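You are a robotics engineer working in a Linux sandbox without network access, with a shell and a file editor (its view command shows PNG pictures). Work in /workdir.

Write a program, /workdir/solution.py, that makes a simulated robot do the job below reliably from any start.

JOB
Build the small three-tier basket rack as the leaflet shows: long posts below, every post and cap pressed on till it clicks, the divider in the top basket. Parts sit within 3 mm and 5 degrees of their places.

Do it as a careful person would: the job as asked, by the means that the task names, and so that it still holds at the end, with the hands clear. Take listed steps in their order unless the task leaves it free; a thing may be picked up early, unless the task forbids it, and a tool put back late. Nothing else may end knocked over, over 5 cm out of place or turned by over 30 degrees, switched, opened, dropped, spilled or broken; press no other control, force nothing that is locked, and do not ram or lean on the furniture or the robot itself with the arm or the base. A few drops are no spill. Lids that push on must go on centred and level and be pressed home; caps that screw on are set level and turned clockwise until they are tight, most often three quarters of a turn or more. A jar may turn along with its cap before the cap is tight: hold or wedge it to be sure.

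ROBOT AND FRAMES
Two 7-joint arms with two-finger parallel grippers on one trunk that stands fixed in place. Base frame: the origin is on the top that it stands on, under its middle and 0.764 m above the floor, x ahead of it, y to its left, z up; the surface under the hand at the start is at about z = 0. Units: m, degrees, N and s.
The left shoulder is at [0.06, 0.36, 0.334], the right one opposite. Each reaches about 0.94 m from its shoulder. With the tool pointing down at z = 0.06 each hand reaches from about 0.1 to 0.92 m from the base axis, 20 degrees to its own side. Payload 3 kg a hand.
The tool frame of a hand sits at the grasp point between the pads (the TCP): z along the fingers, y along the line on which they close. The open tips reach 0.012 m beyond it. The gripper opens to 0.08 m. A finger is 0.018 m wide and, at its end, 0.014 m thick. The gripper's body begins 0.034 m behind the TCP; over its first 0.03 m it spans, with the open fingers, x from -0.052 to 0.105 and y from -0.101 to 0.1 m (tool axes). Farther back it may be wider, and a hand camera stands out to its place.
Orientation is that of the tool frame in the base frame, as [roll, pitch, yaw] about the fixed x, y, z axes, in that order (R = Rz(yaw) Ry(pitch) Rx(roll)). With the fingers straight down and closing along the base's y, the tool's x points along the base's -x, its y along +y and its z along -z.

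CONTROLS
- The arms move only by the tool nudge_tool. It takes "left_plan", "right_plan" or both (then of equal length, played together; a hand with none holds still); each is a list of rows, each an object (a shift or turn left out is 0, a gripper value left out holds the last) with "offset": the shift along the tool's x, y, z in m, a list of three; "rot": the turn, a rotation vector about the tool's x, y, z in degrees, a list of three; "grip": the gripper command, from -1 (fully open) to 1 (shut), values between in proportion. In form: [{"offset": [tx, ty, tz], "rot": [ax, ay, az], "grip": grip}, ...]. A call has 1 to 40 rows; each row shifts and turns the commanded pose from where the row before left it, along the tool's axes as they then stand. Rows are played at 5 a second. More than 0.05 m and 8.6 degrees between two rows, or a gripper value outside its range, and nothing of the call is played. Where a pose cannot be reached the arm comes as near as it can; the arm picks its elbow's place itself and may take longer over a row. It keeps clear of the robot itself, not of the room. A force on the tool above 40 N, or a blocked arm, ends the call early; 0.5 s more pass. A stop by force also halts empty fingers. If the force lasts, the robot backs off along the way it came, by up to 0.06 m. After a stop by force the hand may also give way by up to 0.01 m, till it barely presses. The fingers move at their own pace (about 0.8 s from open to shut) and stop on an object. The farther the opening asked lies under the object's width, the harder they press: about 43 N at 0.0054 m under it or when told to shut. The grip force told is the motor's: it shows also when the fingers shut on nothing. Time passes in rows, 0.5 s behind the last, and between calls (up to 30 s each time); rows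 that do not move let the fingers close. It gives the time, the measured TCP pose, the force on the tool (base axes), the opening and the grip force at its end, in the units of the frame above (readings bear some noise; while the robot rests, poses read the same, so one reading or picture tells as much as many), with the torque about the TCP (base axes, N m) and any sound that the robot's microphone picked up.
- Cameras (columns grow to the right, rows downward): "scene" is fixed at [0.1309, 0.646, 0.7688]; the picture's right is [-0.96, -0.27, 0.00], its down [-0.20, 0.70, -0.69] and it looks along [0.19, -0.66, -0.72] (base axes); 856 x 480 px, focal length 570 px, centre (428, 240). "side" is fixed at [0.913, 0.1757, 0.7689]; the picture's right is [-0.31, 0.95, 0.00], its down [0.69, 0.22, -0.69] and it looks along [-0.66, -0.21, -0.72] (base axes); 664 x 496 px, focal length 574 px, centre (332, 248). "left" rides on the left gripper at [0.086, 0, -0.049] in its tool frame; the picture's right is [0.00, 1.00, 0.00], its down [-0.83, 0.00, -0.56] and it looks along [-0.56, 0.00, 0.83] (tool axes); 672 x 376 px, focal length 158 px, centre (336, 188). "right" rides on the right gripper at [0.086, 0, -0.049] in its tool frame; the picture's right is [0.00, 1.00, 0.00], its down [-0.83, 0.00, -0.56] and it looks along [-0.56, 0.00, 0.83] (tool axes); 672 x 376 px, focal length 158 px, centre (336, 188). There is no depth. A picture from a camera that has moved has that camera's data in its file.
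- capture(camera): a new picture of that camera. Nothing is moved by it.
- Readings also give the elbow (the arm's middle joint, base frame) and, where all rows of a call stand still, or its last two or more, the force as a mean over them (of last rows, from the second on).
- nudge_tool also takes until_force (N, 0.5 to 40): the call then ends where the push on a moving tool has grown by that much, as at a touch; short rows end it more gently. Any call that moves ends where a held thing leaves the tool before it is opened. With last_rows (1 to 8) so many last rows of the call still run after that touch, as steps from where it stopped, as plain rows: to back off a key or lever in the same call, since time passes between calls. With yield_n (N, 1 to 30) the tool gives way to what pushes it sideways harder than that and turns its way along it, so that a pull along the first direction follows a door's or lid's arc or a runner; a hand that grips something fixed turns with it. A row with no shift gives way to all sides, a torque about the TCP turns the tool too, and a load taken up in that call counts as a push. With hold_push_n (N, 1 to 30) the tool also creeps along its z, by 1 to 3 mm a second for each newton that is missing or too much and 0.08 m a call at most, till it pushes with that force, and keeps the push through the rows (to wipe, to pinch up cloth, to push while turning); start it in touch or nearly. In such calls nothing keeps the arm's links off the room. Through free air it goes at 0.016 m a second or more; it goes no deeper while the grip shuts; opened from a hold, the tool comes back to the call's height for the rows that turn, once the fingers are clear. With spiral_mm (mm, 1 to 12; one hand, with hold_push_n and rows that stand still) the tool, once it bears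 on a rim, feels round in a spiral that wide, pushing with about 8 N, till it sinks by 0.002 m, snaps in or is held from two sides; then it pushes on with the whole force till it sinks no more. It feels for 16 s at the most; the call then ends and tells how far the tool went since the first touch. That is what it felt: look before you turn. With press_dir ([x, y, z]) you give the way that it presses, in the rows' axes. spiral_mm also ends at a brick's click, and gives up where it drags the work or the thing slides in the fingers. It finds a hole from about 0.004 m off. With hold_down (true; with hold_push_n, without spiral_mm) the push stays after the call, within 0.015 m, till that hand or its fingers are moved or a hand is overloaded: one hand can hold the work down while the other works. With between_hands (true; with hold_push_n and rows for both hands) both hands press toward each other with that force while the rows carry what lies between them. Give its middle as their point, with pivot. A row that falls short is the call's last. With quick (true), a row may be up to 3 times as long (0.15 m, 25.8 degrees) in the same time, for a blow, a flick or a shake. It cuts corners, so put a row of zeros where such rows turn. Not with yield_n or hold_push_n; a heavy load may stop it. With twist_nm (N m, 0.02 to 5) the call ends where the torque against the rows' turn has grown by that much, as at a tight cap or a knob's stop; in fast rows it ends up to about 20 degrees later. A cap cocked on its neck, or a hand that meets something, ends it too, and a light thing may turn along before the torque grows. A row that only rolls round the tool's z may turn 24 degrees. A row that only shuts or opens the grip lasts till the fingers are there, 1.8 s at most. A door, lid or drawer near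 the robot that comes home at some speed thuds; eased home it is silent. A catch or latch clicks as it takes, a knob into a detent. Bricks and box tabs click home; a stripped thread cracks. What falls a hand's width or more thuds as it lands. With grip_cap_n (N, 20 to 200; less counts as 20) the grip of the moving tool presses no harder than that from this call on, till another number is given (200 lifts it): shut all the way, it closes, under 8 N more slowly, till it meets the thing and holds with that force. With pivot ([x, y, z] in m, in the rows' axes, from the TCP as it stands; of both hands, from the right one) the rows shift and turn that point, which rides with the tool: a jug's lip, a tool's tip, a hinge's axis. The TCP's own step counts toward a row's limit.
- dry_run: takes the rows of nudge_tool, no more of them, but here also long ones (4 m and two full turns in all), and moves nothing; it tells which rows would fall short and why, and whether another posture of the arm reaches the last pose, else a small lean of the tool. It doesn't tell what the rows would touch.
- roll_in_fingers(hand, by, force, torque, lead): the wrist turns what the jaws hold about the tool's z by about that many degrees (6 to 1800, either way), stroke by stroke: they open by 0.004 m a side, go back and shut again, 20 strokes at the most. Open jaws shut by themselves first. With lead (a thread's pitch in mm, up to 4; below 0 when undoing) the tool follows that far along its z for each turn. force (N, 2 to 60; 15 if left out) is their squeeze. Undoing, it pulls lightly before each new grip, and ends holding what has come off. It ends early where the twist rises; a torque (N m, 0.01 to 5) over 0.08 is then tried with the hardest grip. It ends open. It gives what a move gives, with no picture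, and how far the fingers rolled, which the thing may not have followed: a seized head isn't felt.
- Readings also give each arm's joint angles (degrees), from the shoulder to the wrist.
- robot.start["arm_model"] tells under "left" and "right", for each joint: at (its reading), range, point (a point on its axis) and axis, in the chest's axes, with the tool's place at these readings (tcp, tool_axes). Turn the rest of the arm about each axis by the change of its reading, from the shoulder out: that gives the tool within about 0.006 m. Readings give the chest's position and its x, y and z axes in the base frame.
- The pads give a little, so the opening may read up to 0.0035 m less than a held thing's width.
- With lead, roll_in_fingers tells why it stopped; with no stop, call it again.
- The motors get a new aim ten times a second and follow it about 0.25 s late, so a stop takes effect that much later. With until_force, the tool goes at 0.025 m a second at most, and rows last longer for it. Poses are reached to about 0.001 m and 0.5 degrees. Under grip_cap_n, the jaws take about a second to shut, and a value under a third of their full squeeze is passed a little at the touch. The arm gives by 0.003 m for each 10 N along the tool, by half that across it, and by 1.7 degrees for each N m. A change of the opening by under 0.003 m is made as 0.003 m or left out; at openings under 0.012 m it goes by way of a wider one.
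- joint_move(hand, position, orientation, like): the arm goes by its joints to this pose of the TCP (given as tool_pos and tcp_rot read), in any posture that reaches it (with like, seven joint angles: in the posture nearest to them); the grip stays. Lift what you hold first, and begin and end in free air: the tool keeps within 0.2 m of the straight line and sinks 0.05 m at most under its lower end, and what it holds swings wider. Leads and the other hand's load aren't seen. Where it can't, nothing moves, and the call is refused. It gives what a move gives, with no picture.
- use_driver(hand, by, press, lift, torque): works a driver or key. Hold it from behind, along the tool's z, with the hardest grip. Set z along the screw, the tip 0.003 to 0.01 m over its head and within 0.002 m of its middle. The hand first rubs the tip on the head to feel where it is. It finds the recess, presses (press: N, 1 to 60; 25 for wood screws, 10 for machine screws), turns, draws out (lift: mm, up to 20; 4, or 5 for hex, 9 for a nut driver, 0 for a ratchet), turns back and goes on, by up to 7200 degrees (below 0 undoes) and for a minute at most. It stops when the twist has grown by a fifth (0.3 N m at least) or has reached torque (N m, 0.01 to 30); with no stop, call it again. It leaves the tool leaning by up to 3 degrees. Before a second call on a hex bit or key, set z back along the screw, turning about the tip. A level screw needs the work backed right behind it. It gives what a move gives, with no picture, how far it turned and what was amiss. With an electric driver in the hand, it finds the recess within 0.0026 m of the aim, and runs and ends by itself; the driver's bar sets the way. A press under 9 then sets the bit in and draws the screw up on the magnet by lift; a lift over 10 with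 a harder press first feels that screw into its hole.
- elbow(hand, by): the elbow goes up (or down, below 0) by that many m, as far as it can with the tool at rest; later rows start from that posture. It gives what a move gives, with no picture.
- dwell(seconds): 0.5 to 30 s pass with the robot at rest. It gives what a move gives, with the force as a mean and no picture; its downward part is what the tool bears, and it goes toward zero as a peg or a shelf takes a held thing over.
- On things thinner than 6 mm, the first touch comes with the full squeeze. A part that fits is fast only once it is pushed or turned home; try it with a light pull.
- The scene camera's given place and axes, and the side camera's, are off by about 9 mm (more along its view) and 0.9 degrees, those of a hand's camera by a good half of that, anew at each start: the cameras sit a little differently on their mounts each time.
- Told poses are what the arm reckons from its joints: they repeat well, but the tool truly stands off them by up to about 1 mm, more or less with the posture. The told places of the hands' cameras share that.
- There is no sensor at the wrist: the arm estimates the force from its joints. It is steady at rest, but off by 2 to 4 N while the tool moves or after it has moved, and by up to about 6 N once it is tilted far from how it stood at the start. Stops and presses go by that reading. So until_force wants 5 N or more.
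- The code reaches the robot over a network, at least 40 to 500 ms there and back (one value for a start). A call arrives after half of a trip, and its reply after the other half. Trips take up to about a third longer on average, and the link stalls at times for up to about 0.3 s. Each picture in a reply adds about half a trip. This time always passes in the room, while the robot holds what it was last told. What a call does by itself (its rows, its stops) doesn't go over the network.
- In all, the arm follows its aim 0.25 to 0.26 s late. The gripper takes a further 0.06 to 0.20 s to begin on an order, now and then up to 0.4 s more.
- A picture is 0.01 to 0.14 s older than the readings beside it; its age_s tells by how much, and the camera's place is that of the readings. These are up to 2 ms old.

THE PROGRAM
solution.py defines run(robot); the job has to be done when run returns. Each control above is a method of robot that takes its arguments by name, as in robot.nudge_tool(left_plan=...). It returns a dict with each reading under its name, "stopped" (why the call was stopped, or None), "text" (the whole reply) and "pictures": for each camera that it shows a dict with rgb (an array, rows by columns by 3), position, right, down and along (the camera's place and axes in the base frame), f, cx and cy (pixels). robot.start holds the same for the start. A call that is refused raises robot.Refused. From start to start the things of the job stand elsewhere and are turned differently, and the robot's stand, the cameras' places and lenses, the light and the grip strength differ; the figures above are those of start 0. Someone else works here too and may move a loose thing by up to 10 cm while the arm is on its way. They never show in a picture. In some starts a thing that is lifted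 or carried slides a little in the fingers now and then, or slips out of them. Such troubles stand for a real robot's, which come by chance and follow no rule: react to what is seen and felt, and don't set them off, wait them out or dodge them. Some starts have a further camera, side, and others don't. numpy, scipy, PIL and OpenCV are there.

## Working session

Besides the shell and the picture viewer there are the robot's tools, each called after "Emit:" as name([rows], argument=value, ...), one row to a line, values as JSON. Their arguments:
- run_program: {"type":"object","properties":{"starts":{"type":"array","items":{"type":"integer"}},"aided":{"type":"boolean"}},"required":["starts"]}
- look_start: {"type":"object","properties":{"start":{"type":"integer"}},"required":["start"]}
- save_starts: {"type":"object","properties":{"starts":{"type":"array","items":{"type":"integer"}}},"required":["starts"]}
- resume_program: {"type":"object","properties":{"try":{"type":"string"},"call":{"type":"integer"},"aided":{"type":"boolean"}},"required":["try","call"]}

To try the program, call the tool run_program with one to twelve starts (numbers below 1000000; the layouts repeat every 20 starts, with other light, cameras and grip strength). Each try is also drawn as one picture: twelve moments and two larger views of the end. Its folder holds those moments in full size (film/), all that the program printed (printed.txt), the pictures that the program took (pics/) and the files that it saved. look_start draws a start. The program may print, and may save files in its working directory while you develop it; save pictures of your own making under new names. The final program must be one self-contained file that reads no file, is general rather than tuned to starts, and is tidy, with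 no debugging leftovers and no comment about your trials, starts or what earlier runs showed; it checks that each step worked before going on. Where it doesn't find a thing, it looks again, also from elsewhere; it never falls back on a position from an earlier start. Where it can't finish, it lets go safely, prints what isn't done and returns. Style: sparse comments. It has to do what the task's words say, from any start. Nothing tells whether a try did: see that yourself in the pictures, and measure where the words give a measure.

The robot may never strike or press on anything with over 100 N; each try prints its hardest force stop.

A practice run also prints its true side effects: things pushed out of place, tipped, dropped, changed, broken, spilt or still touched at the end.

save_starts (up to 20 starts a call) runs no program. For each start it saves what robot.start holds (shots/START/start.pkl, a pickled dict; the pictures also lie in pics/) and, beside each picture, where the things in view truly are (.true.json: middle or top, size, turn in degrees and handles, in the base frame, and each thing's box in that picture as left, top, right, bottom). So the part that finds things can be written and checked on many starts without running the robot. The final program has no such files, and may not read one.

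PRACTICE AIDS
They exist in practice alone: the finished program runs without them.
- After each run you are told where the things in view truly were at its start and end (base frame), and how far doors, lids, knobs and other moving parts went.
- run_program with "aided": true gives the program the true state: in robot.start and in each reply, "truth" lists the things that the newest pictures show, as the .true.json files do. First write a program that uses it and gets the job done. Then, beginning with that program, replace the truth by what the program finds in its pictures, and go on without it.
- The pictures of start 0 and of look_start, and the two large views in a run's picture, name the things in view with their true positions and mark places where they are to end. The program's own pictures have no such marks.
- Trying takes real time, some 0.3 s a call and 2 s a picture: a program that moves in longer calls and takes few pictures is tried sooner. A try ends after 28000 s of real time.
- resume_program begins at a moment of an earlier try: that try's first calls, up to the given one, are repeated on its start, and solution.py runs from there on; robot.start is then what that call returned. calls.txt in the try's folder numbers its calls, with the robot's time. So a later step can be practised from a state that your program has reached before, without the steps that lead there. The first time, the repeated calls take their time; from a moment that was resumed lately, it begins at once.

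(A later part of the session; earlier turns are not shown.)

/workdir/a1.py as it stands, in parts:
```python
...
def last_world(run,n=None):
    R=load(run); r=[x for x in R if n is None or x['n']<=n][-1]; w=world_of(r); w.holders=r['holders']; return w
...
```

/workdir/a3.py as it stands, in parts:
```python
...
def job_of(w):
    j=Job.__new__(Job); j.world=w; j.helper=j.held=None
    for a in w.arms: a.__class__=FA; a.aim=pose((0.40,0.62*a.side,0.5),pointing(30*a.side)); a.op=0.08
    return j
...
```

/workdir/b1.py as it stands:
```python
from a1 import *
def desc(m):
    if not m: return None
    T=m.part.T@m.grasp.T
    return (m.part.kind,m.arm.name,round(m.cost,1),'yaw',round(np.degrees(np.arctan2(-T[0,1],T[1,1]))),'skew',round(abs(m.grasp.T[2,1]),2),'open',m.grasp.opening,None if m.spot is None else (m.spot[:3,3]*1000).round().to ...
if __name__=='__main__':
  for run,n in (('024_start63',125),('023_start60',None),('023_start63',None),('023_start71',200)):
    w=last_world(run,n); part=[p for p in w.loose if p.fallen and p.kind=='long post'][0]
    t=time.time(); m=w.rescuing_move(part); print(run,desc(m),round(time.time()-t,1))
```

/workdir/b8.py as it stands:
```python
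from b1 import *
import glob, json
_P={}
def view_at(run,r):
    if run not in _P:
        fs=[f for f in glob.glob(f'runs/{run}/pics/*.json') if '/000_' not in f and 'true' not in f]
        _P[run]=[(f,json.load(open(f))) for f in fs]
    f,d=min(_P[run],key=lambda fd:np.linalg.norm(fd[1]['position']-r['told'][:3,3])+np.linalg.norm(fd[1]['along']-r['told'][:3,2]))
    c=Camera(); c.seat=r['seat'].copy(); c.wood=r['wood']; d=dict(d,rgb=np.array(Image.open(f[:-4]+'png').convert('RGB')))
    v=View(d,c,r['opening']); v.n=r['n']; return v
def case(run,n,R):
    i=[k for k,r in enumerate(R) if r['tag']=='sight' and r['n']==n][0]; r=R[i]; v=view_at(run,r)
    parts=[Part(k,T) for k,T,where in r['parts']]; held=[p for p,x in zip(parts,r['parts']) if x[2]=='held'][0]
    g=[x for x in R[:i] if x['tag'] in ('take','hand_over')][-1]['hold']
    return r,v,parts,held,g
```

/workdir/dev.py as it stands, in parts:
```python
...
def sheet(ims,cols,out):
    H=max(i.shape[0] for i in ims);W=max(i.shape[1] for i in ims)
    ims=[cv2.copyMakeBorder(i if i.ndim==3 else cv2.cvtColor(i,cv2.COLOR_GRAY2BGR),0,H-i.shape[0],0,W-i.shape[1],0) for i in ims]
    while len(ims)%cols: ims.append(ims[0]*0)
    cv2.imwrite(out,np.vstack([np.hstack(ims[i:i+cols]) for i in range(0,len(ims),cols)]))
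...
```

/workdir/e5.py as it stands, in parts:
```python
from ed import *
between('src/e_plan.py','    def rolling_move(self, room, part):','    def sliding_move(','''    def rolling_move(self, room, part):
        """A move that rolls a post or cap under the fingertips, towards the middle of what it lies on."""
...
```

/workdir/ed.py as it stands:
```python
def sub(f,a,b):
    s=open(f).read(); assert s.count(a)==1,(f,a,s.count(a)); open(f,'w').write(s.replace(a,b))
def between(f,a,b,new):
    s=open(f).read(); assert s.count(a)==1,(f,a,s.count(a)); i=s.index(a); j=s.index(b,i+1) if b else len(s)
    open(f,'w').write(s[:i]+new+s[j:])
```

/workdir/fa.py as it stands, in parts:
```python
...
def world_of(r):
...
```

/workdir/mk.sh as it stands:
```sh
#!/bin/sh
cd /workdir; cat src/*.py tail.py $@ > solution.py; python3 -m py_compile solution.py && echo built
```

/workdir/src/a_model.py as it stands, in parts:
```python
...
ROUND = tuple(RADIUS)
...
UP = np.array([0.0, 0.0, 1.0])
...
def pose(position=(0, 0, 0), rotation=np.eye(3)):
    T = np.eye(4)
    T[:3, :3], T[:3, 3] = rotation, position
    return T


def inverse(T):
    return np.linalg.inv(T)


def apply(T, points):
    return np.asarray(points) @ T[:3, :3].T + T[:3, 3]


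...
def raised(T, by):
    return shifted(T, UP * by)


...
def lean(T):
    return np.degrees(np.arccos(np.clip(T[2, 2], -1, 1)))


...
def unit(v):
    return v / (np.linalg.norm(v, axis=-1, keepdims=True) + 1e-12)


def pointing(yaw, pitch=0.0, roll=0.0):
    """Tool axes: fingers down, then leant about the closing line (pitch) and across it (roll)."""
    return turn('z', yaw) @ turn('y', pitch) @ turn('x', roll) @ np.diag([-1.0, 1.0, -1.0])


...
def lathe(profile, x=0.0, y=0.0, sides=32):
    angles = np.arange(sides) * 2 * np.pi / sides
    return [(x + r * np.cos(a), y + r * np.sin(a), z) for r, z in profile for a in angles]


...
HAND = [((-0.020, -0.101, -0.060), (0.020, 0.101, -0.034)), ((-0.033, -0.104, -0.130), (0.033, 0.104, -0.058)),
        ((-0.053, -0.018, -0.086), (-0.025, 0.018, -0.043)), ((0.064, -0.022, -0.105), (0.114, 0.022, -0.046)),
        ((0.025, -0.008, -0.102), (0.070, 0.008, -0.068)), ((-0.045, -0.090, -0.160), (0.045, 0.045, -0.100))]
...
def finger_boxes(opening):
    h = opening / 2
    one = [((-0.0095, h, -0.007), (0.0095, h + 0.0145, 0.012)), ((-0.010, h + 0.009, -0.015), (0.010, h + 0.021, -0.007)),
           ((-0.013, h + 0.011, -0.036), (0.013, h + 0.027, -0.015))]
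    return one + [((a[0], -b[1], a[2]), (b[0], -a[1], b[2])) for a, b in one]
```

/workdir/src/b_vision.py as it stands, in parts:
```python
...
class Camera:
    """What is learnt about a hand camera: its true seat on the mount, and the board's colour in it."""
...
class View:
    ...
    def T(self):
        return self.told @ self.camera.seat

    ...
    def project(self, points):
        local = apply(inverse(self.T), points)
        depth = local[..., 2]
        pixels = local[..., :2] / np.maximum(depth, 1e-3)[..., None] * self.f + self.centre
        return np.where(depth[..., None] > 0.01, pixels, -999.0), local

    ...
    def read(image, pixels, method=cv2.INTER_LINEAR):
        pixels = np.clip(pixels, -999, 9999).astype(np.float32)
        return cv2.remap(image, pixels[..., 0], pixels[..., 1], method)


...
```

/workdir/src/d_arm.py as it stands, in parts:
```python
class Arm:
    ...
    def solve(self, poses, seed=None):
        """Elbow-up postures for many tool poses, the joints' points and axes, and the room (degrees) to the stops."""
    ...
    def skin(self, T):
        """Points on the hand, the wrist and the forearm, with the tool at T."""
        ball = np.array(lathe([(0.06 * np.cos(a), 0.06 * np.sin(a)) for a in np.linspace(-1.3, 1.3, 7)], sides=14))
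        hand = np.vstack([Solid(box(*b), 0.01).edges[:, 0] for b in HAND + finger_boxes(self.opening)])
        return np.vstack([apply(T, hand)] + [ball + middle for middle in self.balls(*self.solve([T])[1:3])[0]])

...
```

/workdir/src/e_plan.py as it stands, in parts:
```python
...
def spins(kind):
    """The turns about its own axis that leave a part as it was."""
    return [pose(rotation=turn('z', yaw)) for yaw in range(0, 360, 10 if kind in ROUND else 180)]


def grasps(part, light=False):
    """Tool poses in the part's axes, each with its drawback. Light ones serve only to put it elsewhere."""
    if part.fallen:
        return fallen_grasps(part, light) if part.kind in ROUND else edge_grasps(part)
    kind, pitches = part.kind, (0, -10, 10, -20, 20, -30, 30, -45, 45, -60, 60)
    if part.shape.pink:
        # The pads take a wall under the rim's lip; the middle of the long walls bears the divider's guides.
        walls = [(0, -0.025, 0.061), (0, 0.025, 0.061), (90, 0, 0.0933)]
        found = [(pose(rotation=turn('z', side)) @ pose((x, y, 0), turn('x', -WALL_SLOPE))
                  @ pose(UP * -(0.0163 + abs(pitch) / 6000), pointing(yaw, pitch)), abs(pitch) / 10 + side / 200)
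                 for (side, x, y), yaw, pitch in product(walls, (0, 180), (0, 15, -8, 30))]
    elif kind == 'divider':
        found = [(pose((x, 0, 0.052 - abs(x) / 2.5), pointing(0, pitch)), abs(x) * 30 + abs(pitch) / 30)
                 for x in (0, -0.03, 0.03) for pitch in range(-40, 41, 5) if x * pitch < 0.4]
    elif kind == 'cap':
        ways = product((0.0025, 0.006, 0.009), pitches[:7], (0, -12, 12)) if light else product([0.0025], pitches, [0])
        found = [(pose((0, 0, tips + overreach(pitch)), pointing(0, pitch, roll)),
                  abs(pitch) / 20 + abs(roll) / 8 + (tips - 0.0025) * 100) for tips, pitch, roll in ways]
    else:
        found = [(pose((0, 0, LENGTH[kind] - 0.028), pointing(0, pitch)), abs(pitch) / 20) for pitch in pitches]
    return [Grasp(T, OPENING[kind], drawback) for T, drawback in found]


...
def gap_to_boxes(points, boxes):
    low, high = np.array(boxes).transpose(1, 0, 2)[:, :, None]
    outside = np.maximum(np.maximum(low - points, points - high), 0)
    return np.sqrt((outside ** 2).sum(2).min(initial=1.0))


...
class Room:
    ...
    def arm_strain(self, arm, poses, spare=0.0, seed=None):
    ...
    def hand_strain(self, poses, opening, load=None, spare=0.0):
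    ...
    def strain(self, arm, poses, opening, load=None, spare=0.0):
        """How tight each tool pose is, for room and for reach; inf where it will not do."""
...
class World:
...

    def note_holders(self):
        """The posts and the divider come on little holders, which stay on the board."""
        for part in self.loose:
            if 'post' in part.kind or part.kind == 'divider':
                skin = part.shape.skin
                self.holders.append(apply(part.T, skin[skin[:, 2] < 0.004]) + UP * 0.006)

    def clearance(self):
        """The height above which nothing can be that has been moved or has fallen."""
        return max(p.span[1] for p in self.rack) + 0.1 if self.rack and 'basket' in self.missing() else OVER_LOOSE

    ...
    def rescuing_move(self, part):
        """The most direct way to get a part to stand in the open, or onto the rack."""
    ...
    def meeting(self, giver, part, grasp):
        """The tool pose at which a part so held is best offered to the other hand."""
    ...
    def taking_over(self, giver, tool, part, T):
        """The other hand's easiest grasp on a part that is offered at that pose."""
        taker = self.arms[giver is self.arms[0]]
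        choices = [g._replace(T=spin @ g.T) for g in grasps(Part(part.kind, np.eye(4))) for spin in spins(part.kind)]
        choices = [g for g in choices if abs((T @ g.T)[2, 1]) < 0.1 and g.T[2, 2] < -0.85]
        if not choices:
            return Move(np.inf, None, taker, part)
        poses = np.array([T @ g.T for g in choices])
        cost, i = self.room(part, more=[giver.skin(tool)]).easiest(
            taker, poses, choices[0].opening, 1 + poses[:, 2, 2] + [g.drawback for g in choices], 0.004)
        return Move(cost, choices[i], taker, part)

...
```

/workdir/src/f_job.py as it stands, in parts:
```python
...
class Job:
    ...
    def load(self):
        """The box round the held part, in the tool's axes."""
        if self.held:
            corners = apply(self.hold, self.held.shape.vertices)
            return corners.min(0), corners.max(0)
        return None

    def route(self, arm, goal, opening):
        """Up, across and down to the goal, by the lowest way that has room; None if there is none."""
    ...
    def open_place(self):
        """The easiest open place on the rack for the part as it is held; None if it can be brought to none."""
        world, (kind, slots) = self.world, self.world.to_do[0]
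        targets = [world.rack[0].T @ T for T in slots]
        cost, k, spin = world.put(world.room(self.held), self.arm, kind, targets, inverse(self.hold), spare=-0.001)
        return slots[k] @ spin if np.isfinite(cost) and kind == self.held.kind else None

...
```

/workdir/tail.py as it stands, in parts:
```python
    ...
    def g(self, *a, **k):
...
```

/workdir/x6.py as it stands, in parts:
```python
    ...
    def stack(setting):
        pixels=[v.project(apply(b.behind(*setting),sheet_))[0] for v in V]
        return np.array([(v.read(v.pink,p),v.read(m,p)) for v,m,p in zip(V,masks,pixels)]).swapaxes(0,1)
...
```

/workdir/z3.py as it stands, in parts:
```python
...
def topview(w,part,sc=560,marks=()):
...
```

View /workdir/v/c1.png

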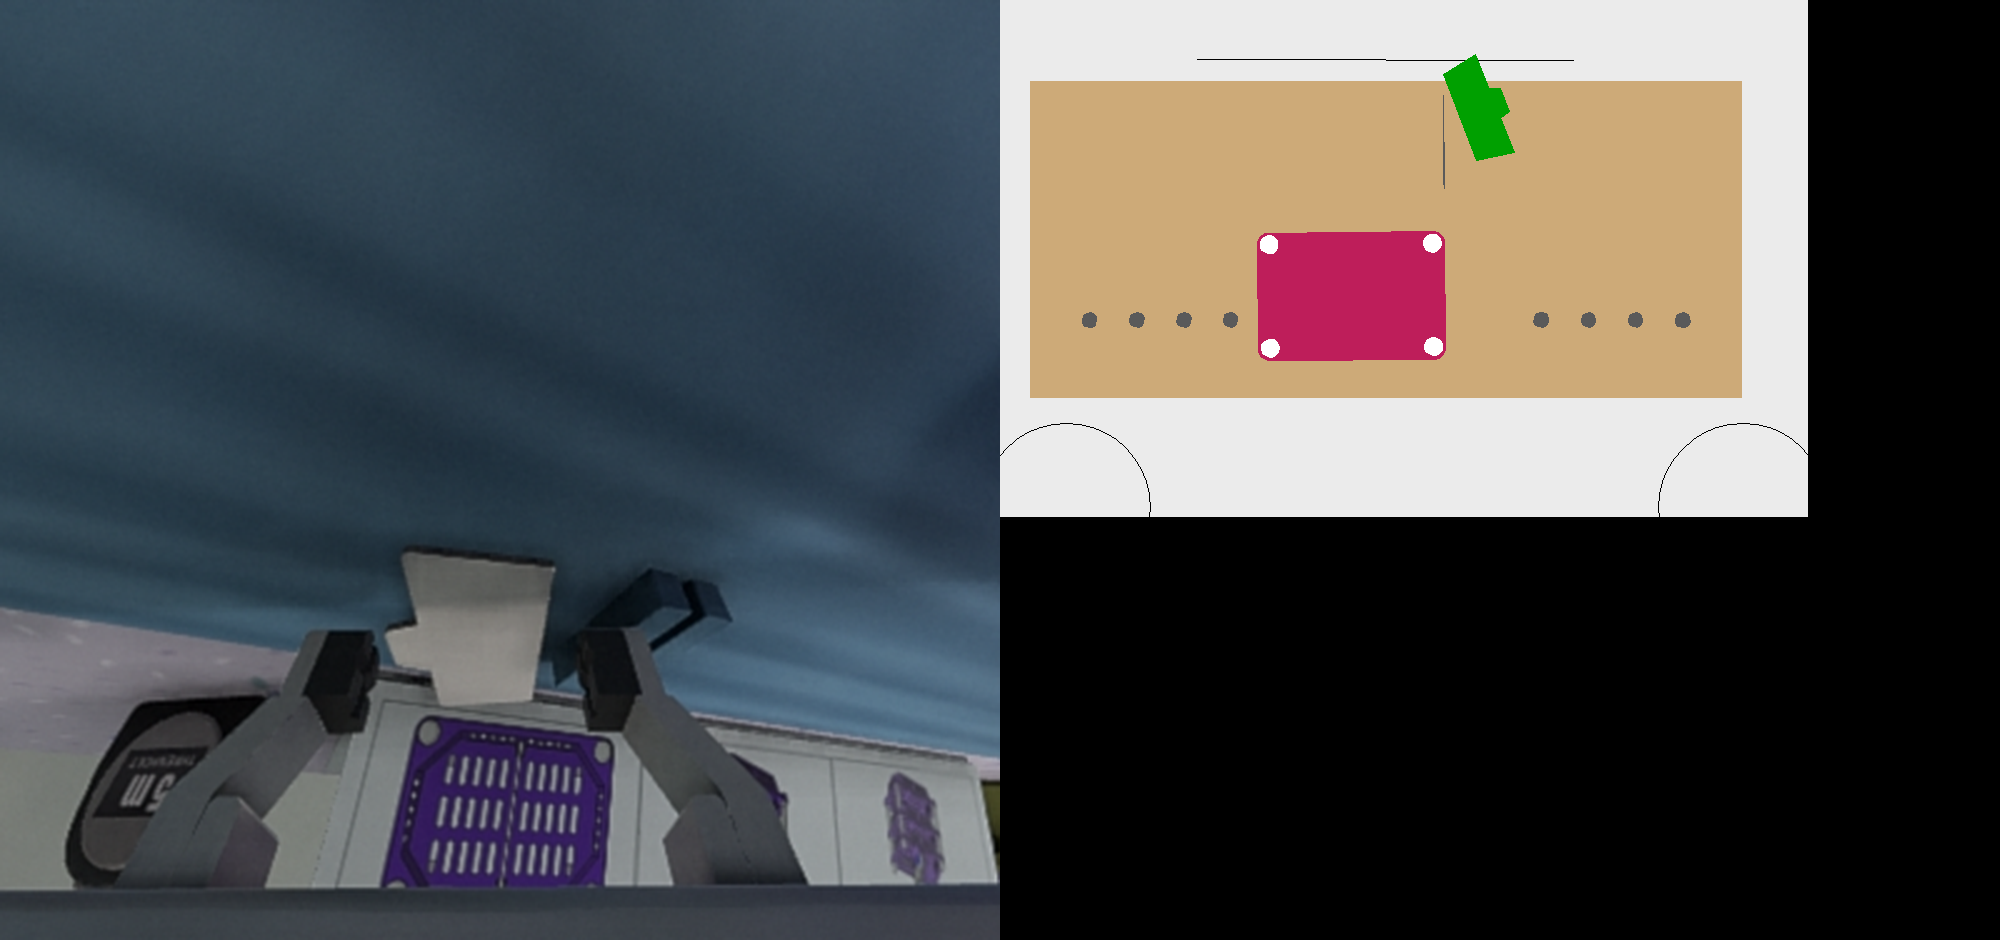

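```bash
cd /workdir && cat > c2.py <<'E'
from b8 import *
run='026_start86'; R=load(run)
ims=[]
for n in (1050,):
    r=[x for x in R if x['n']==n][0]; v=view_at(run,r)
    for z in (0.021,):
        xs=np.arange(0.38,0.53,0.00025); ys=np.arange(-0.10,0.02,0.00025)
        P=np.stack(np.meshgrid(xs,ys,[z],indexing='ij'),-1)[:,:,0]
        im=v.read(v.rgb,v.project(P)[0]); im=np.clip(im*1.8,0,255).astype(np.uint8)
        im[::40,::2]=255; im[::2,::40]=255
        ims.append(im[...,::-1].copy())
rs=[x for x in R if 1030<x['n']<1070]; print([(x['n'],x['tag']) for x in rs])
w=last_world(run,1050)
import glob
for n in (1058,1062,1066,1069):
    for f in glob.glob(f'runs/{run}/pics/{n}_*.json'):
        if 'true' in f: continue
        d=json.load(open(f)); c=Camera(); c.seat=r['seat']; d['rgb']=np.array(Image.open(f[:-4]+'png').convert('RGB')); v=View(d,c,0.08)
        im=v.read(v.rgb,v.project(P)[0]); im=np.clip(im*1.5,0,255).astype(np.uint8); im[::40,::2]=255; im[::2,::40]=255; ims.append(im[...,::-1].copy())
print(len(ims)); sheet(ims,3,'v/c1.png')
E
python3 c2.py 0; ls runs/026_start86/pics | grep '^10[3-7].*png'
```

```text
[(1036, 'update'), (1036, 'find'), (1036, 'update'), (1036, 'survey'), (1050, 'take trouble'), (1050, 'back_off'), (1069, 'update'), (1069, 'survey')]
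1
1030_right.png
1037_right.png
1040_right.png
1046_right.png
1052_right.png
1056_right.png
1061_right.png
1074_left.png
```

View /workdir/v/c1.png

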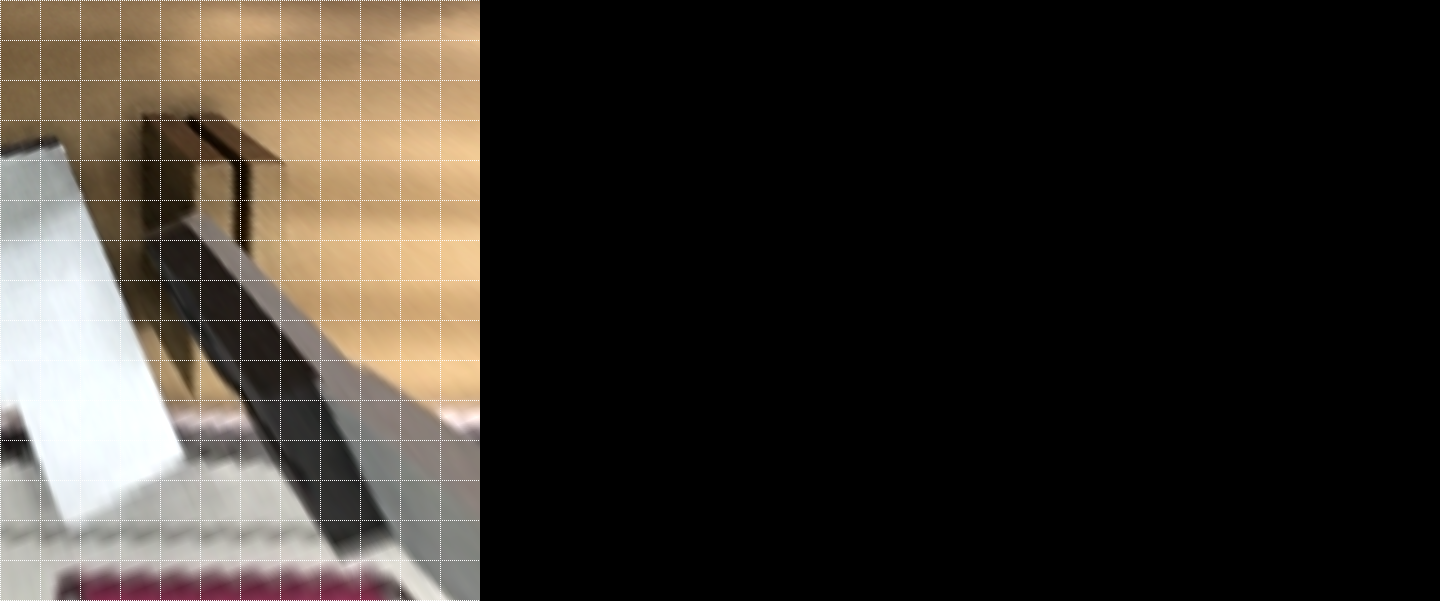

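```bash
cd /workdir && cat > c2.py <<'E'
from b8 import *
import glob
run='026_start86'; R=load(run); r=R[-1]; ims=[]
H=np.array([0.26,-0.17,0.015]); best=[]
for f in glob.glob(f'runs/{run}/pics/*.json'):
    if 'true' in f or '/000_' in f or int(f.split('/')[-1].split('_')[0])<450: continue
    d=json.load(open(f)); p=np.array(d['position']); 
    if unit(H-p)@d['along']>0.8: best.append((np.linalg.norm(H-p),f,d))
for _,f,d in sorted(best,key=lambda b:b[0])[:3]:
    c=Camera(); c.seat=[x for x in R if x['hand'] in f][-1]['seat']; d['rgb']=np.array(Image.open(f[:-4]+'png').convert('RGB')); v=View(d,c,0.08)
    xs=np.arange(0.22,0.30,0.0002); ys=np.arange(-0.22,-0.12,0.0002); P=np.stack(np.meshgrid(xs,ys,[0.017],indexing='ij'),-1)[:,:,0]
    im=v.read(v.rgb,v.project(P)[0]); im=np.clip(im*1.5,0,255).astype(np.uint8); im[::50,::2]=255; im[::2,::50]=255; ims.append(im[...,::-1].copy())
for s in (88,91,92,93,95):
    w=last_world(f'026_start{s}'); part=[p for p in w.loose if p.kind=='divider']
    if not part:
        for x in load(f'026_start{s}')[::-1]:
            if any(p[0]=='divider' for p in x['parts']): w=last_world(f'026_start{s}',x['n']); part=[p for p in w.loose if p.kind=='divider']; 
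            if part: break
    ims.append(topview(w,part[0],500))
sheet(ims,3,'v/c1.png')
E
python3 c2.py 0; for s in 88 91 95; do n=$(grep -n "INJECT" runs/026_start$s/log.txt | cut -d: -f1); tail -n +$n runs/026_start$s/log.txt | grep '^take\|truth\|gripped\|sight' | head -8 | cut -c1-200; echo; done
```

```text
  truth divider est [311.9  47.9 203.7] axis [ 0.01  1.   -0.09] true [312.  48. 204.] {'yaw': 91.0, 'tilt': 95}
take divider [311.9  47.9 203.7] right cost 2.9 yaw 179 pitch 8 lean 95 open 52 spot [311.6  22.  206. ] lean 95
  truth est [311.4  48.1 204.1] axis [ 0.01  1.   -0.09] true [312.  48. 204.] {'yaw': 91.0, 'tilt': 95}
  sight hold change [-1.5  2.6  0.4 -0.8 -0.3  0. ]
  note gripped 44.8 as [-41.2  22.6   5.6  89.   -6.4   6.5]
  sight hold change [ 1.3 -1.9 -0.1  0.7 -0.9  0. ]
  sight hold change [-2.3  0.6  0.9 -0.  -0.6  0. ]
  sight hold change [ 1.2  1.4 -0.8 -0.6  1.7 -0. ]

  truth divider est [319.4  -2.9 192.9] axis [-0.19 -0.98 -0.09] true [319.  -3. 192.] {'yaw': 12.0, 'tilt': 95}
take divider [319.4  -2.9 192.9] left cost 1.2 yaw 169 pitch 12 lean 95 open 52 spot [324.2  22.6 195.2] lean 95
  truth est [319.4  -2.4 193. ] axis [-0.19 -0.98 -0.09] true [319.  -3. 192.] {'yaw': 12.0, 'tilt': 95}
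  truth divider est [323.4  -0.  192.7] axis [-0.15 -0.98 -0.09] true [323.  -1. 192.] {'yaw': 9.0, 'tilt': 94}
take divider [323.4  -0.  192.7] left cost 1.4 yaw -9 pitch -12 lean 95 open 52 spot [327.3  25.6 195. ] lean 95
  truth est [323.   -0.3 192.9] axis [-0.15 -0.98 -0.09] true [323.  -1. 192.] {'yaw': 9.0, 'tilt': 94}
  truth divider est [327.1   3.9 192.7] axis [-0.11 -0.99 -0.09] true [326.   3. 192.] {'yaw': 6.0, 'tilt': 93}
take divider [327.1   3.9 192.7] left cost 2.9 yaw 174 pitch 12 lean 95 open 52 spot [329.9  29.7 194.9] lean 95

  truth divider est [299.8  59.9 198.4] axis [-0.2   0.97 -0.13] true [301.  60. 197.] {'yaw': 52.0, 'tilt': 97}
  truth divider est [299.9  59.7 198.6] axis [-0.2   0.97 -0.13] true [301.  60. 197.] {'yaw': 52.0, 'tilt': 97}
  truth divider est [299.8  59.6 198.1] axis [-0.2   0.97 -0.12] true [301.  60. 197.] {'yaw': 52.0, 'tilt': 97}
  truth divider est [299.8  59.8 198.3] axis [-0.2   0.97 -0.12] true [301.  60. 197.] {'yaw': 52.0, 'tilt': 97}
  truth divider est [299.8  59.8 198.5] axis [-0.2   0.97 -0.13] true [301.  60. 197.] {'yaw': 52.0, 'tilt': 97}
  truth divider est [299.9  59.8 198.3] axis [-0.2   0.97 -0.12] true [301.  60. 197.] {'yaw': 52.0, 'tilt': 97}
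  truth divider est [299.7  59.8 198.5] axis [-0.2   0.97 -0.13] true [301.  60. 197.] {'yaw': 52.0, 'tilt': 97}
  truth divider est [299.7  59.7 198.3] axis [-0.2   0.97 -0.12] true [301.  60. 197.] {'yaw': 52.0, 'tilt': 97}
```

View /workdir/v/c1.png

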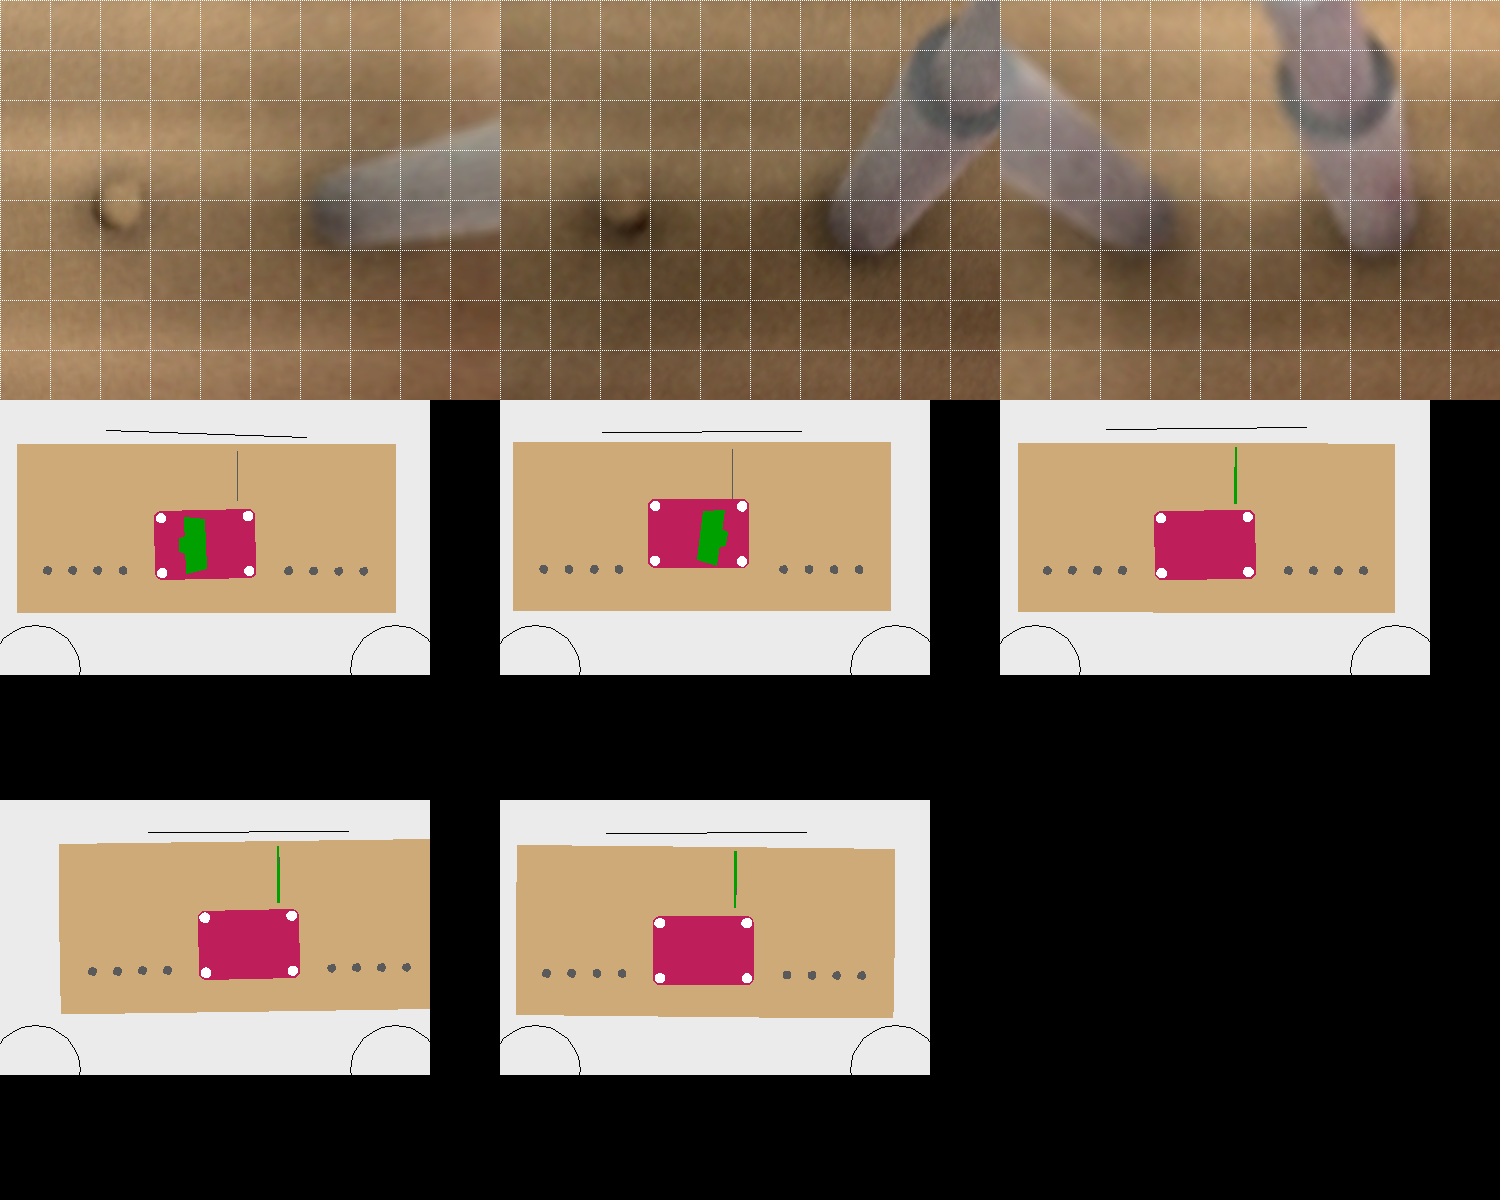

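```bash
cd /workdir && python3 - <<'E'
from ed import *
between('src/e_plan.py','    def note_holders(self):','    def clearance(self):','''    def note_holders(self):
        """The posts come on little pegs and the divider between two rails, which stay on the board."""
        peg = lathe([(0.008, 0.006), (0.008, 0.009)], sides=12)
        rails = list(product(np.linspace(-0.03, 0.03, 16), (-0.011, 0, 0.011), (0.006, 0.012)))
        self.holders = [apply(p.T, rails if p.kind == 'divider' else peg) for p in self.loose
                        if 'post' in p.kind or p.kind == 'divider']

''')
sub('src/e_plan.py',"""        choices = [g for g in choices if abs((T @ g.T)[2, 1]) < 0.1 and g.T[2, 2] < -0.85]
""","""        askew = 0.1 if part.kind in ROUND else 0.35
        choices = [g for g in choices if abs((T @ g.T)[2, 1]) < askew and g.T[2, 2] < -0.85]
""")
E
./mk.sh; cat a3.py | head -20; cat > c3.py <<'E'
from b1 import *
from a3 import job_of
def meet(w,giver,part,g,T):
    j=job_of(w); t=time.time()
    A=w.meeting(giver,part,g)
    P=A@inverse(g); giver.op=0.039; m2=w.taking_over(giver,A,part,P); B=P@m2.grasp.T
    giver.aim=raised(T,0.03); j.arm=giver; j.held=part; j.hold=inverse(g); r1=j.route(giver,A,0.039); giver.aim=A
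    was=part.T; part.T=P; j.arm,j.helper,j.held=m2.arm,giver,None; r2=j.route(m2.arm,raised(B,0.06),0.016); m2.arm.aim=B; m2.arm.op=0.003
    j.held=part; j.hold=inverse(m2.grasp.T); giver.aim=A@pose(UP*-0.08); r3=j.route(giver,pose((0.40,0.62*giver.side,0.5),pointing(30*giver.side)),0.064)
    print(giver.name,'A',A[:3].round(2).tolist(),round(m2.cost,1),'lean',round(lean(P)),[r and len(r) for r in (r1,r2,r3)],f'{time.time()-t:.0f}s','open place', j.open_place() is not None)
if __name__=='__main__':
  for run in ('026_start88','026_start91'):
    R=load(run); r=[x for x in R if x['tag']=='hand_over trouble'][0]; w=world_of(r); w.holders=r['holders']
    part=[p for p in w.loose if p.kind=='divider'][0]; giver=[a for a in w.arms if a.name==r['arm']][0]
    print(r['hold'].round(2))
    try: meet(w,giver,part,inverse(r['hold']),part.T@inverse(r['hold']))
    except Trouble as e: print(e)
E
python3 c3.py 0
```

```text
built
from a1 import *
class FA(Arm):
    T=property(lambda s:s.aim); opening=property(lambda s:s.op)
def job_of(w):
    j=Job.__new__(Job); j.world=w; j.helper=j.held=None
    for a in w.arms: a.__class__=FA; a.aim=pose((0.40,0.62*a.side,0.5),pointing(30*a.side)); a.op=0.08
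    return j
if __name__=='__main__':
 for run in ('023_start60','023_start63'):
  w=last_world(run); j=job_of(w); part=[p for p in w.loose if p.fallen and p.kind=='long post'][0]
  t=time.time(); m=w.rescuing_move(part); print(run,m.arm.name,m.cost,m.grasp.T[2,3],time.time()-t)
  for giver,side,pitch in product(w.arms,(0,180),(-25,0,30)):
    j=job_of(w)
    p=Part('long post',pose((0.32,0.2*giver.side,0.017),turn('z',90)@turn('y',90)))
    T=pose(apply(p.T,UP*0.031)+UP*0.005,pointing(90+side,pitch)); g=inverse(p.T)@T
    t=time.time()
    try: A=w.meeting(giver,part,g)
    except Trouble as e: print(giver.name,side,pitch,e); continue
    P=A@inverse(g); giver.op=0.015; m=w.taking_over(giver,A,part,P); B=P@m.grasp.T
    giver.aim=raised(T,0.03); j.arm=giver; j.held=part; j.hold=inverse(g); r1=j.route(giver,A,0.015); giver.aim=A
[[ 0.99 -0.14  0.   -0.04]
 [ 0.    0.01 -1.    0.02]
 [ 0.14  0.99  0.01  0.01]
 [ 0.    0.    0.    1.  ]]
the hands cannot meet
[[-1.   -0.04 -0.   -0.04]
 [ 0.   -0.    1.   -0.02]
 [-0.04  1.    0.    0.01]
 [ 0.    0.    0.    1.  ]]
the hands cannot meet
```

```bash
cd /workdir && cat > c4.py <<'E'
from c3 import *
for run in ('026_start88','026_start91'):
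    R=load(run); r=[x for x in R if x['tag']=='hand_over trouble'][0]; w=world_of(r); w.holders=r['holders']; j=job_of(w)
    part=[p for p in w.loose if p.kind=='divider'][0]; 
    for giver in w.arms:
        grasp=inverse(r['hold']); giver.op=0.039; low=0.185
        spots = list(product((0.33, 0.40), np.array([0, 0.08, 0.2]) * giver.side, np.arange(low, 0.42, 0.05)))
        leans = [(pitch, 0) for pitch in range(-90, 91, 15)] + [(0, -90), (0, 90)]
        keys=list(product(spots, range(0, 360, 15), leans))
        tools = np.array([pose(spot, pointing(yaw, *angles)) for spot, yaw, angles in keys])
        ok=(tools @ inverse(grasp))[:, 2, 2] > 0.69; tools=tools[ok]; keys=[k for k,o in zip(keys,ok) if o]
        room=w.room(part); costs = room.strain(giver, tools, giver.opening + 0.025, spare=0.015)
        print(run,r['arm'],giver.name,len(tools),np.isfinite(costs).sum(), 'hand',np.isfinite(room.hand_strain(tools,0.064,None,0.015)).sum(),'ik',(giver.solve(tools)[3]>4).sum())
        c2=costs+1 + tools[:, 2, 2] + tools[:, 1, 2] * giver.side + tools[:, 2, 3]
        for i in np.argsort(c2)[:6]:
            print('   ',np.round(keys[i][0],2),keys[i][1:],round(costs[i],1),round(w.taking_over(giver,tools[i],part,tools[i]@inverse(grasp)).cost,1),giver.solve([tools[i]])[0][0].round())
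print(giver.range)
E
python3 c4.py 0
```

```text
026_start88 right left 720 184 hand 291 ik 540
    [0.4  0.2  0.24] (345, (0, -90)) 0.0 inf [ 20.  10. -28. 146.  71. 103. -69.]
    [0.4  0.2  0.28] (345, (0, -90)) 0.0 inf [ 24.   1. -32. 148.  70. 102. -61.]
    [0.4  0.2  0.24] (330, (0, -90)) 0.0 inf [ 13.  16. -18. 136.  60. 109. -69.]
    [0.4  0.2  0.34] (345, (0, -90)) 0.0 inf [ 26.  -8. -35. 149.  69. 100. -53.]
    [0.33 0.2  0.24] (330, (0, -90)) 0.0 inf [ 20.   8. -26. 149.  58. 106. -72.]
    [0.4  0.2  0.28] (330, (0, -90)) 0.0 inf [ 16.   9. -22. 138.  61. 111. -63.]
026_start88 right right 720 85 hand 316 ik 343
    [ 0.33 -0.2   0.24] (240, (0, -90)) 0.8 inf [ 13.  18.  -9. 132.  39. 116. 106.]
    [ 0.33 -0.2   0.28] (240, (0, -90)) 1.1 inf [ 15.  11. -11. 133.  40. 121. 111.]
    [ 0.33 -0.2   0.28] (255, (0, -90)) 0.9 inf [ 13.  16.  -4. 125.  31. 125. 108.]
    [ 0.33 -0.2   0.34] (285, (0, -90)) 0.5 inf [ 18.  17.   5. 114.  12. 138. 100.]
    [ 0.33 -0.2   0.34] (300, (0, -90)) 0.3 inf [ 23.  18.   8. 113.   0. 140.  93.]
    [ 0.33 -0.2   0.34] (270, (0, -90)) 0.8 inf [ 15.  14.   1. 118.  23. 135. 107.]
026_start91 left left 720 76 hand 280 ik 343
    [0.33 0.2  0.24] (120, (0, 90)) 0.8 inf [ 13.  18.  -9. 132.  39. 116. 106.]
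    [0.33 0.2  0.18] (120, (0, 90)) 1.0 inf [ 12.  25.  -7. 131.  39. 111. 103.]
    [0.33 0.2  0.28] (120, (0, 90)) 1.1 inf [ 15.  11. -11. 133.  40. 121. 111.]
    [0.33 0.2  0.28] (105, (0, 90)) 1.0 inf [ 13.  16.  -4. 126.  31. 125. 108.]
    [0.4  0.2  0.34] (60, (0, 90)) 0.3 inf [ 22.  28.   6.  97.  -4. 145.  89.]
    [0.33 0.2  0.34] (90, (0, 90)) 0.8 inf [ 15.  14.   1. 119.  23. 135. 107.]
026_start91 left right 720 188 hand 313 ik 540
    [ 0.4  -0.2   0.24] (15, (0, 90)) 0.0 inf [ 20.  10. -28. 146.  71. 103. -69.]
    [ 0.4  -0.2   0.28] (15, (0, 90)) 0.0 inf [ 24.   1. -32. 148.  70. 102. -61.]
    [ 0.4  -0.2   0.24] (30, (0, 90)) 0.0 inf [ 13.  16. -18. 137.  60. 109. -69.]
    [ 0.4  -0.2   0.34] (15, (0, 90)) 0.0 inf [ 26.  -8. -35. 149.  69. 100. -53.]
    [ 0.4  -0.08  0.34] (15, (0, 90)) 0.0 inf [ 56.  -9. -44. 149.  84.  87. -52.]
    [ 0.33 -0.2   0.24] (30, (0, 90)) 0.1 inf [ 20.   8. -26. 149.  58. 106. -72.]
[[-164.  164.]
 [ -99.   99.]
 [-164.  164.]
 [  24.  174.]
 [-164.  164.]
 [ -33.  179.]
 [-209.  119.]]
```

```bash
cd /workdir && for s in 84 85 87 89 94; do n=$(grep -n "INJECT" runs/026_start$s/log.txt | cut -d: -f1); [ -n "$n" ] && { echo $s; tail -n +$n runs/026_start$s/log.txt | grep '^take\|gripped\|^hand\|^roll\|TROUB' | head -8 | cut -c1-160; }; done; cat > c4.py <<'E'
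from c3 import *
run='026_start88'
R=load(run); r=[x for x in R if x['tag']=='hand_over trouble'][0]; w=world_of(r); w.holders=r['holders']; j=job_of(w)
part=[p for p in w.loose if p.kind=='divider'][0]; giver,taker=w.arms; giver.op=0.039
tool=pose((0.4,0.2,0.24),pointing(345,0,-90)); T=tool@r['hold']; room=w.room(part,more=[giver.skin(tool)])
for x in (0,0.03,0.04,-0.03,-0.04):
  for spin in spins('divider'):
    row=[]
    for pitch in range(-40,41,10):
        P=T@spin@pose((x, 0, 0.052 - abs(x) / 2.5), pointing(0, pitch)); local=apply(inverse(P),room.points)
        row.append(f"{gap_to_boxes(local,HAND)*1000:.0f}/{gap_to_boxes(local,finger_boxes(0.016))*1000:.0f}/{room.arm_strain(taker,P[None])[0]:.1f}")
    print(x,round(spin[0,0]),row)
E
python3 c4.py 0
```

```text
85
TROUBLE in mount: right arm: the held thing left the tool
take divider [312.3   4.3 204.2] right cost 0.5 yaw -178 pitch 0 lean 0 open 16
89
TROUBLE in mount: right arm: the held thing left the tool
0 1 ['4/12/0.2', '0/13/0.6', '0/11/1.2', '0/10/1.9', '0/8/inf', '0/7/inf', '0/3/inf', '0/0/inf', '0/0/inf']
0 -1 ['0/0/inf', '0/0/inf', '0/3/inf', '0/7/inf', '0/8/inf', '0/10/2.0', '0/11/1.3', '0/13/0.6', '4/12/0.2']
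0.03 1 ['0/0/1.7', '0/0/inf', '0/0/inf', '0/0/inf', '0/0/inf', '0/0/inf', '0/0/inf', '0/0/inf', '0/0/1.8']
0.03 -1 ['0/14/inf', '0/15/inf', '0/16/inf', '0/18/inf', '0/20/1.7', '1/22/0.8', '1/23/0.2', '11/24/0.1', '18/24/0.1']
0.04 1 ['0/0/inf', '0/0/inf', '0/0/inf', '0/0/inf', '0/0/inf', '0/0/inf', '0/0/inf', '0/0/inf', '0/0/1.2']
0.04 -1 ['0/13/inf', '0/14/inf', '0/16/inf', '0/18/inf', '1/21/1.2', '1/23/0.4', '11/25/0.2', '21/26/0.1', '28/25/0.1']
-0.03 1 ['18/24/0.1', '11/24/0.1', '1/23/0.2', '1/22/0.7', '0/20/1.6', '0/18/inf', '0/16/inf', '0/15/inf', '0/14/inf']
-0.03 -1 ['0/0/2.8', '0/0/inf', '0/0/inf', '0/0/inf', '0/0/inf', '0/0/inf', '0/0/inf', '0/0/inf', '0/0/1.7']
-0.04 1 ['28/25/0.1', '21/26/0.1', '11/25/0.1', '1/23/0.3', '1/21/1.1', '0/18/inf', '0/16/inf', '0/14/inf', '0/13/inf']
-0.04 -1 ['0/0/2.2', '0/0/inf', '0/0/inf', '0/0/inf', '0/0/inf', '0/0/inf', '0/0/inf', '0/0/inf', '0/0/inf']
```

```bash
cd /workdir && python3 - <<'E'
from ed import *
sub('src/e_plan.py',"""        found = [(pose((x, 0, 0.052 - abs(x) / 2.5), pointing(0, pitch)), abs(x) * 30 + abs(pitch) / 30)
                 for x in (0, -0.03, 0.03) for pitch in range(-40, 41, 5) if x * pitch < 0.4]
""","""        # A hand that leans outward has to hold it high to clear the caps.
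        ways = [*product([0], [0.052], range(0, 41, 5)), *product([0.03], [0.04], range(-40, 11, 5)),
                *product([0.04], [0.044], (20, 25))]
        found = [(pose((sign * x, 0, z), pointing(0, sign * pitch)), x * 30 + abs(pitch) / 30)
                 for (x, z, pitch), sign in product(ways, (1, -1))]
""")
E
./mk.sh; python3 c3.py 0; cat > c5.py <<'E'
from c3 import *
ims=[]
for s in (86,92,93,95):
    run=f'026_start{s}'; R=load(run); r=[x for x in R if x['tag']=='survey' and any(p[0]=='divider' for p in x['parts'])][-1]
    w=world_of(r); part=[p for p in w.loose if p.kind=='divider'][0]
    w0=world_of([x for x in R if x['tag']=='first_survey'][0]); w0.note_holders(); w.holders=w0.holders
    t=time.time(); m=w.rescuing_move(part); print(s,(part.middle*1000).round(),round(lean(part.T)),desc(m),m and m.slides,round(time.time()-t))
    ims.append(topview(w,part,700))
sheet(ims,2,'v/c1.png')
E
python3 c5.py 0
```

```text
built
[[ 0.99 -0.14  0.   -0.04]
 [ 0.    0.01 -1.    0.02]
 [ 0.14  0.99  0.01  0.01]
 [ 0.    0.    0.    1.  ]]
right A [[-0.71, -0.0, 0.71, 0.4], [-0.71, 0.0, -0.71, -0.0], [0.0, -1.0, -0.0, 0.38]] 2.4 lean 1 [3, 3, 4] 4s open place True
[[-1.   -0.04 -0.   -0.04]
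 [ 0.   -0.    1.   -0.02]
 [-0.04  1.    0.    0.01]
 [ 0.    0.    0.    1.  ]]
left A [[-0.71, 0.0, 0.71, 0.4], [0.71, 0.0, 0.71, 0.0], [0.0, 1.0, -0.0, 0.38]] 2.0 lean 0 [3, 3, 4] 4s open place True
86 [484. -82.  12.] 90 None None 2
92 [451.  -0.  11.] 90 None None 0
93 [446. -74.  13.] 92 None None 3
95 [300.  60. 198.] 98 None None 1
```

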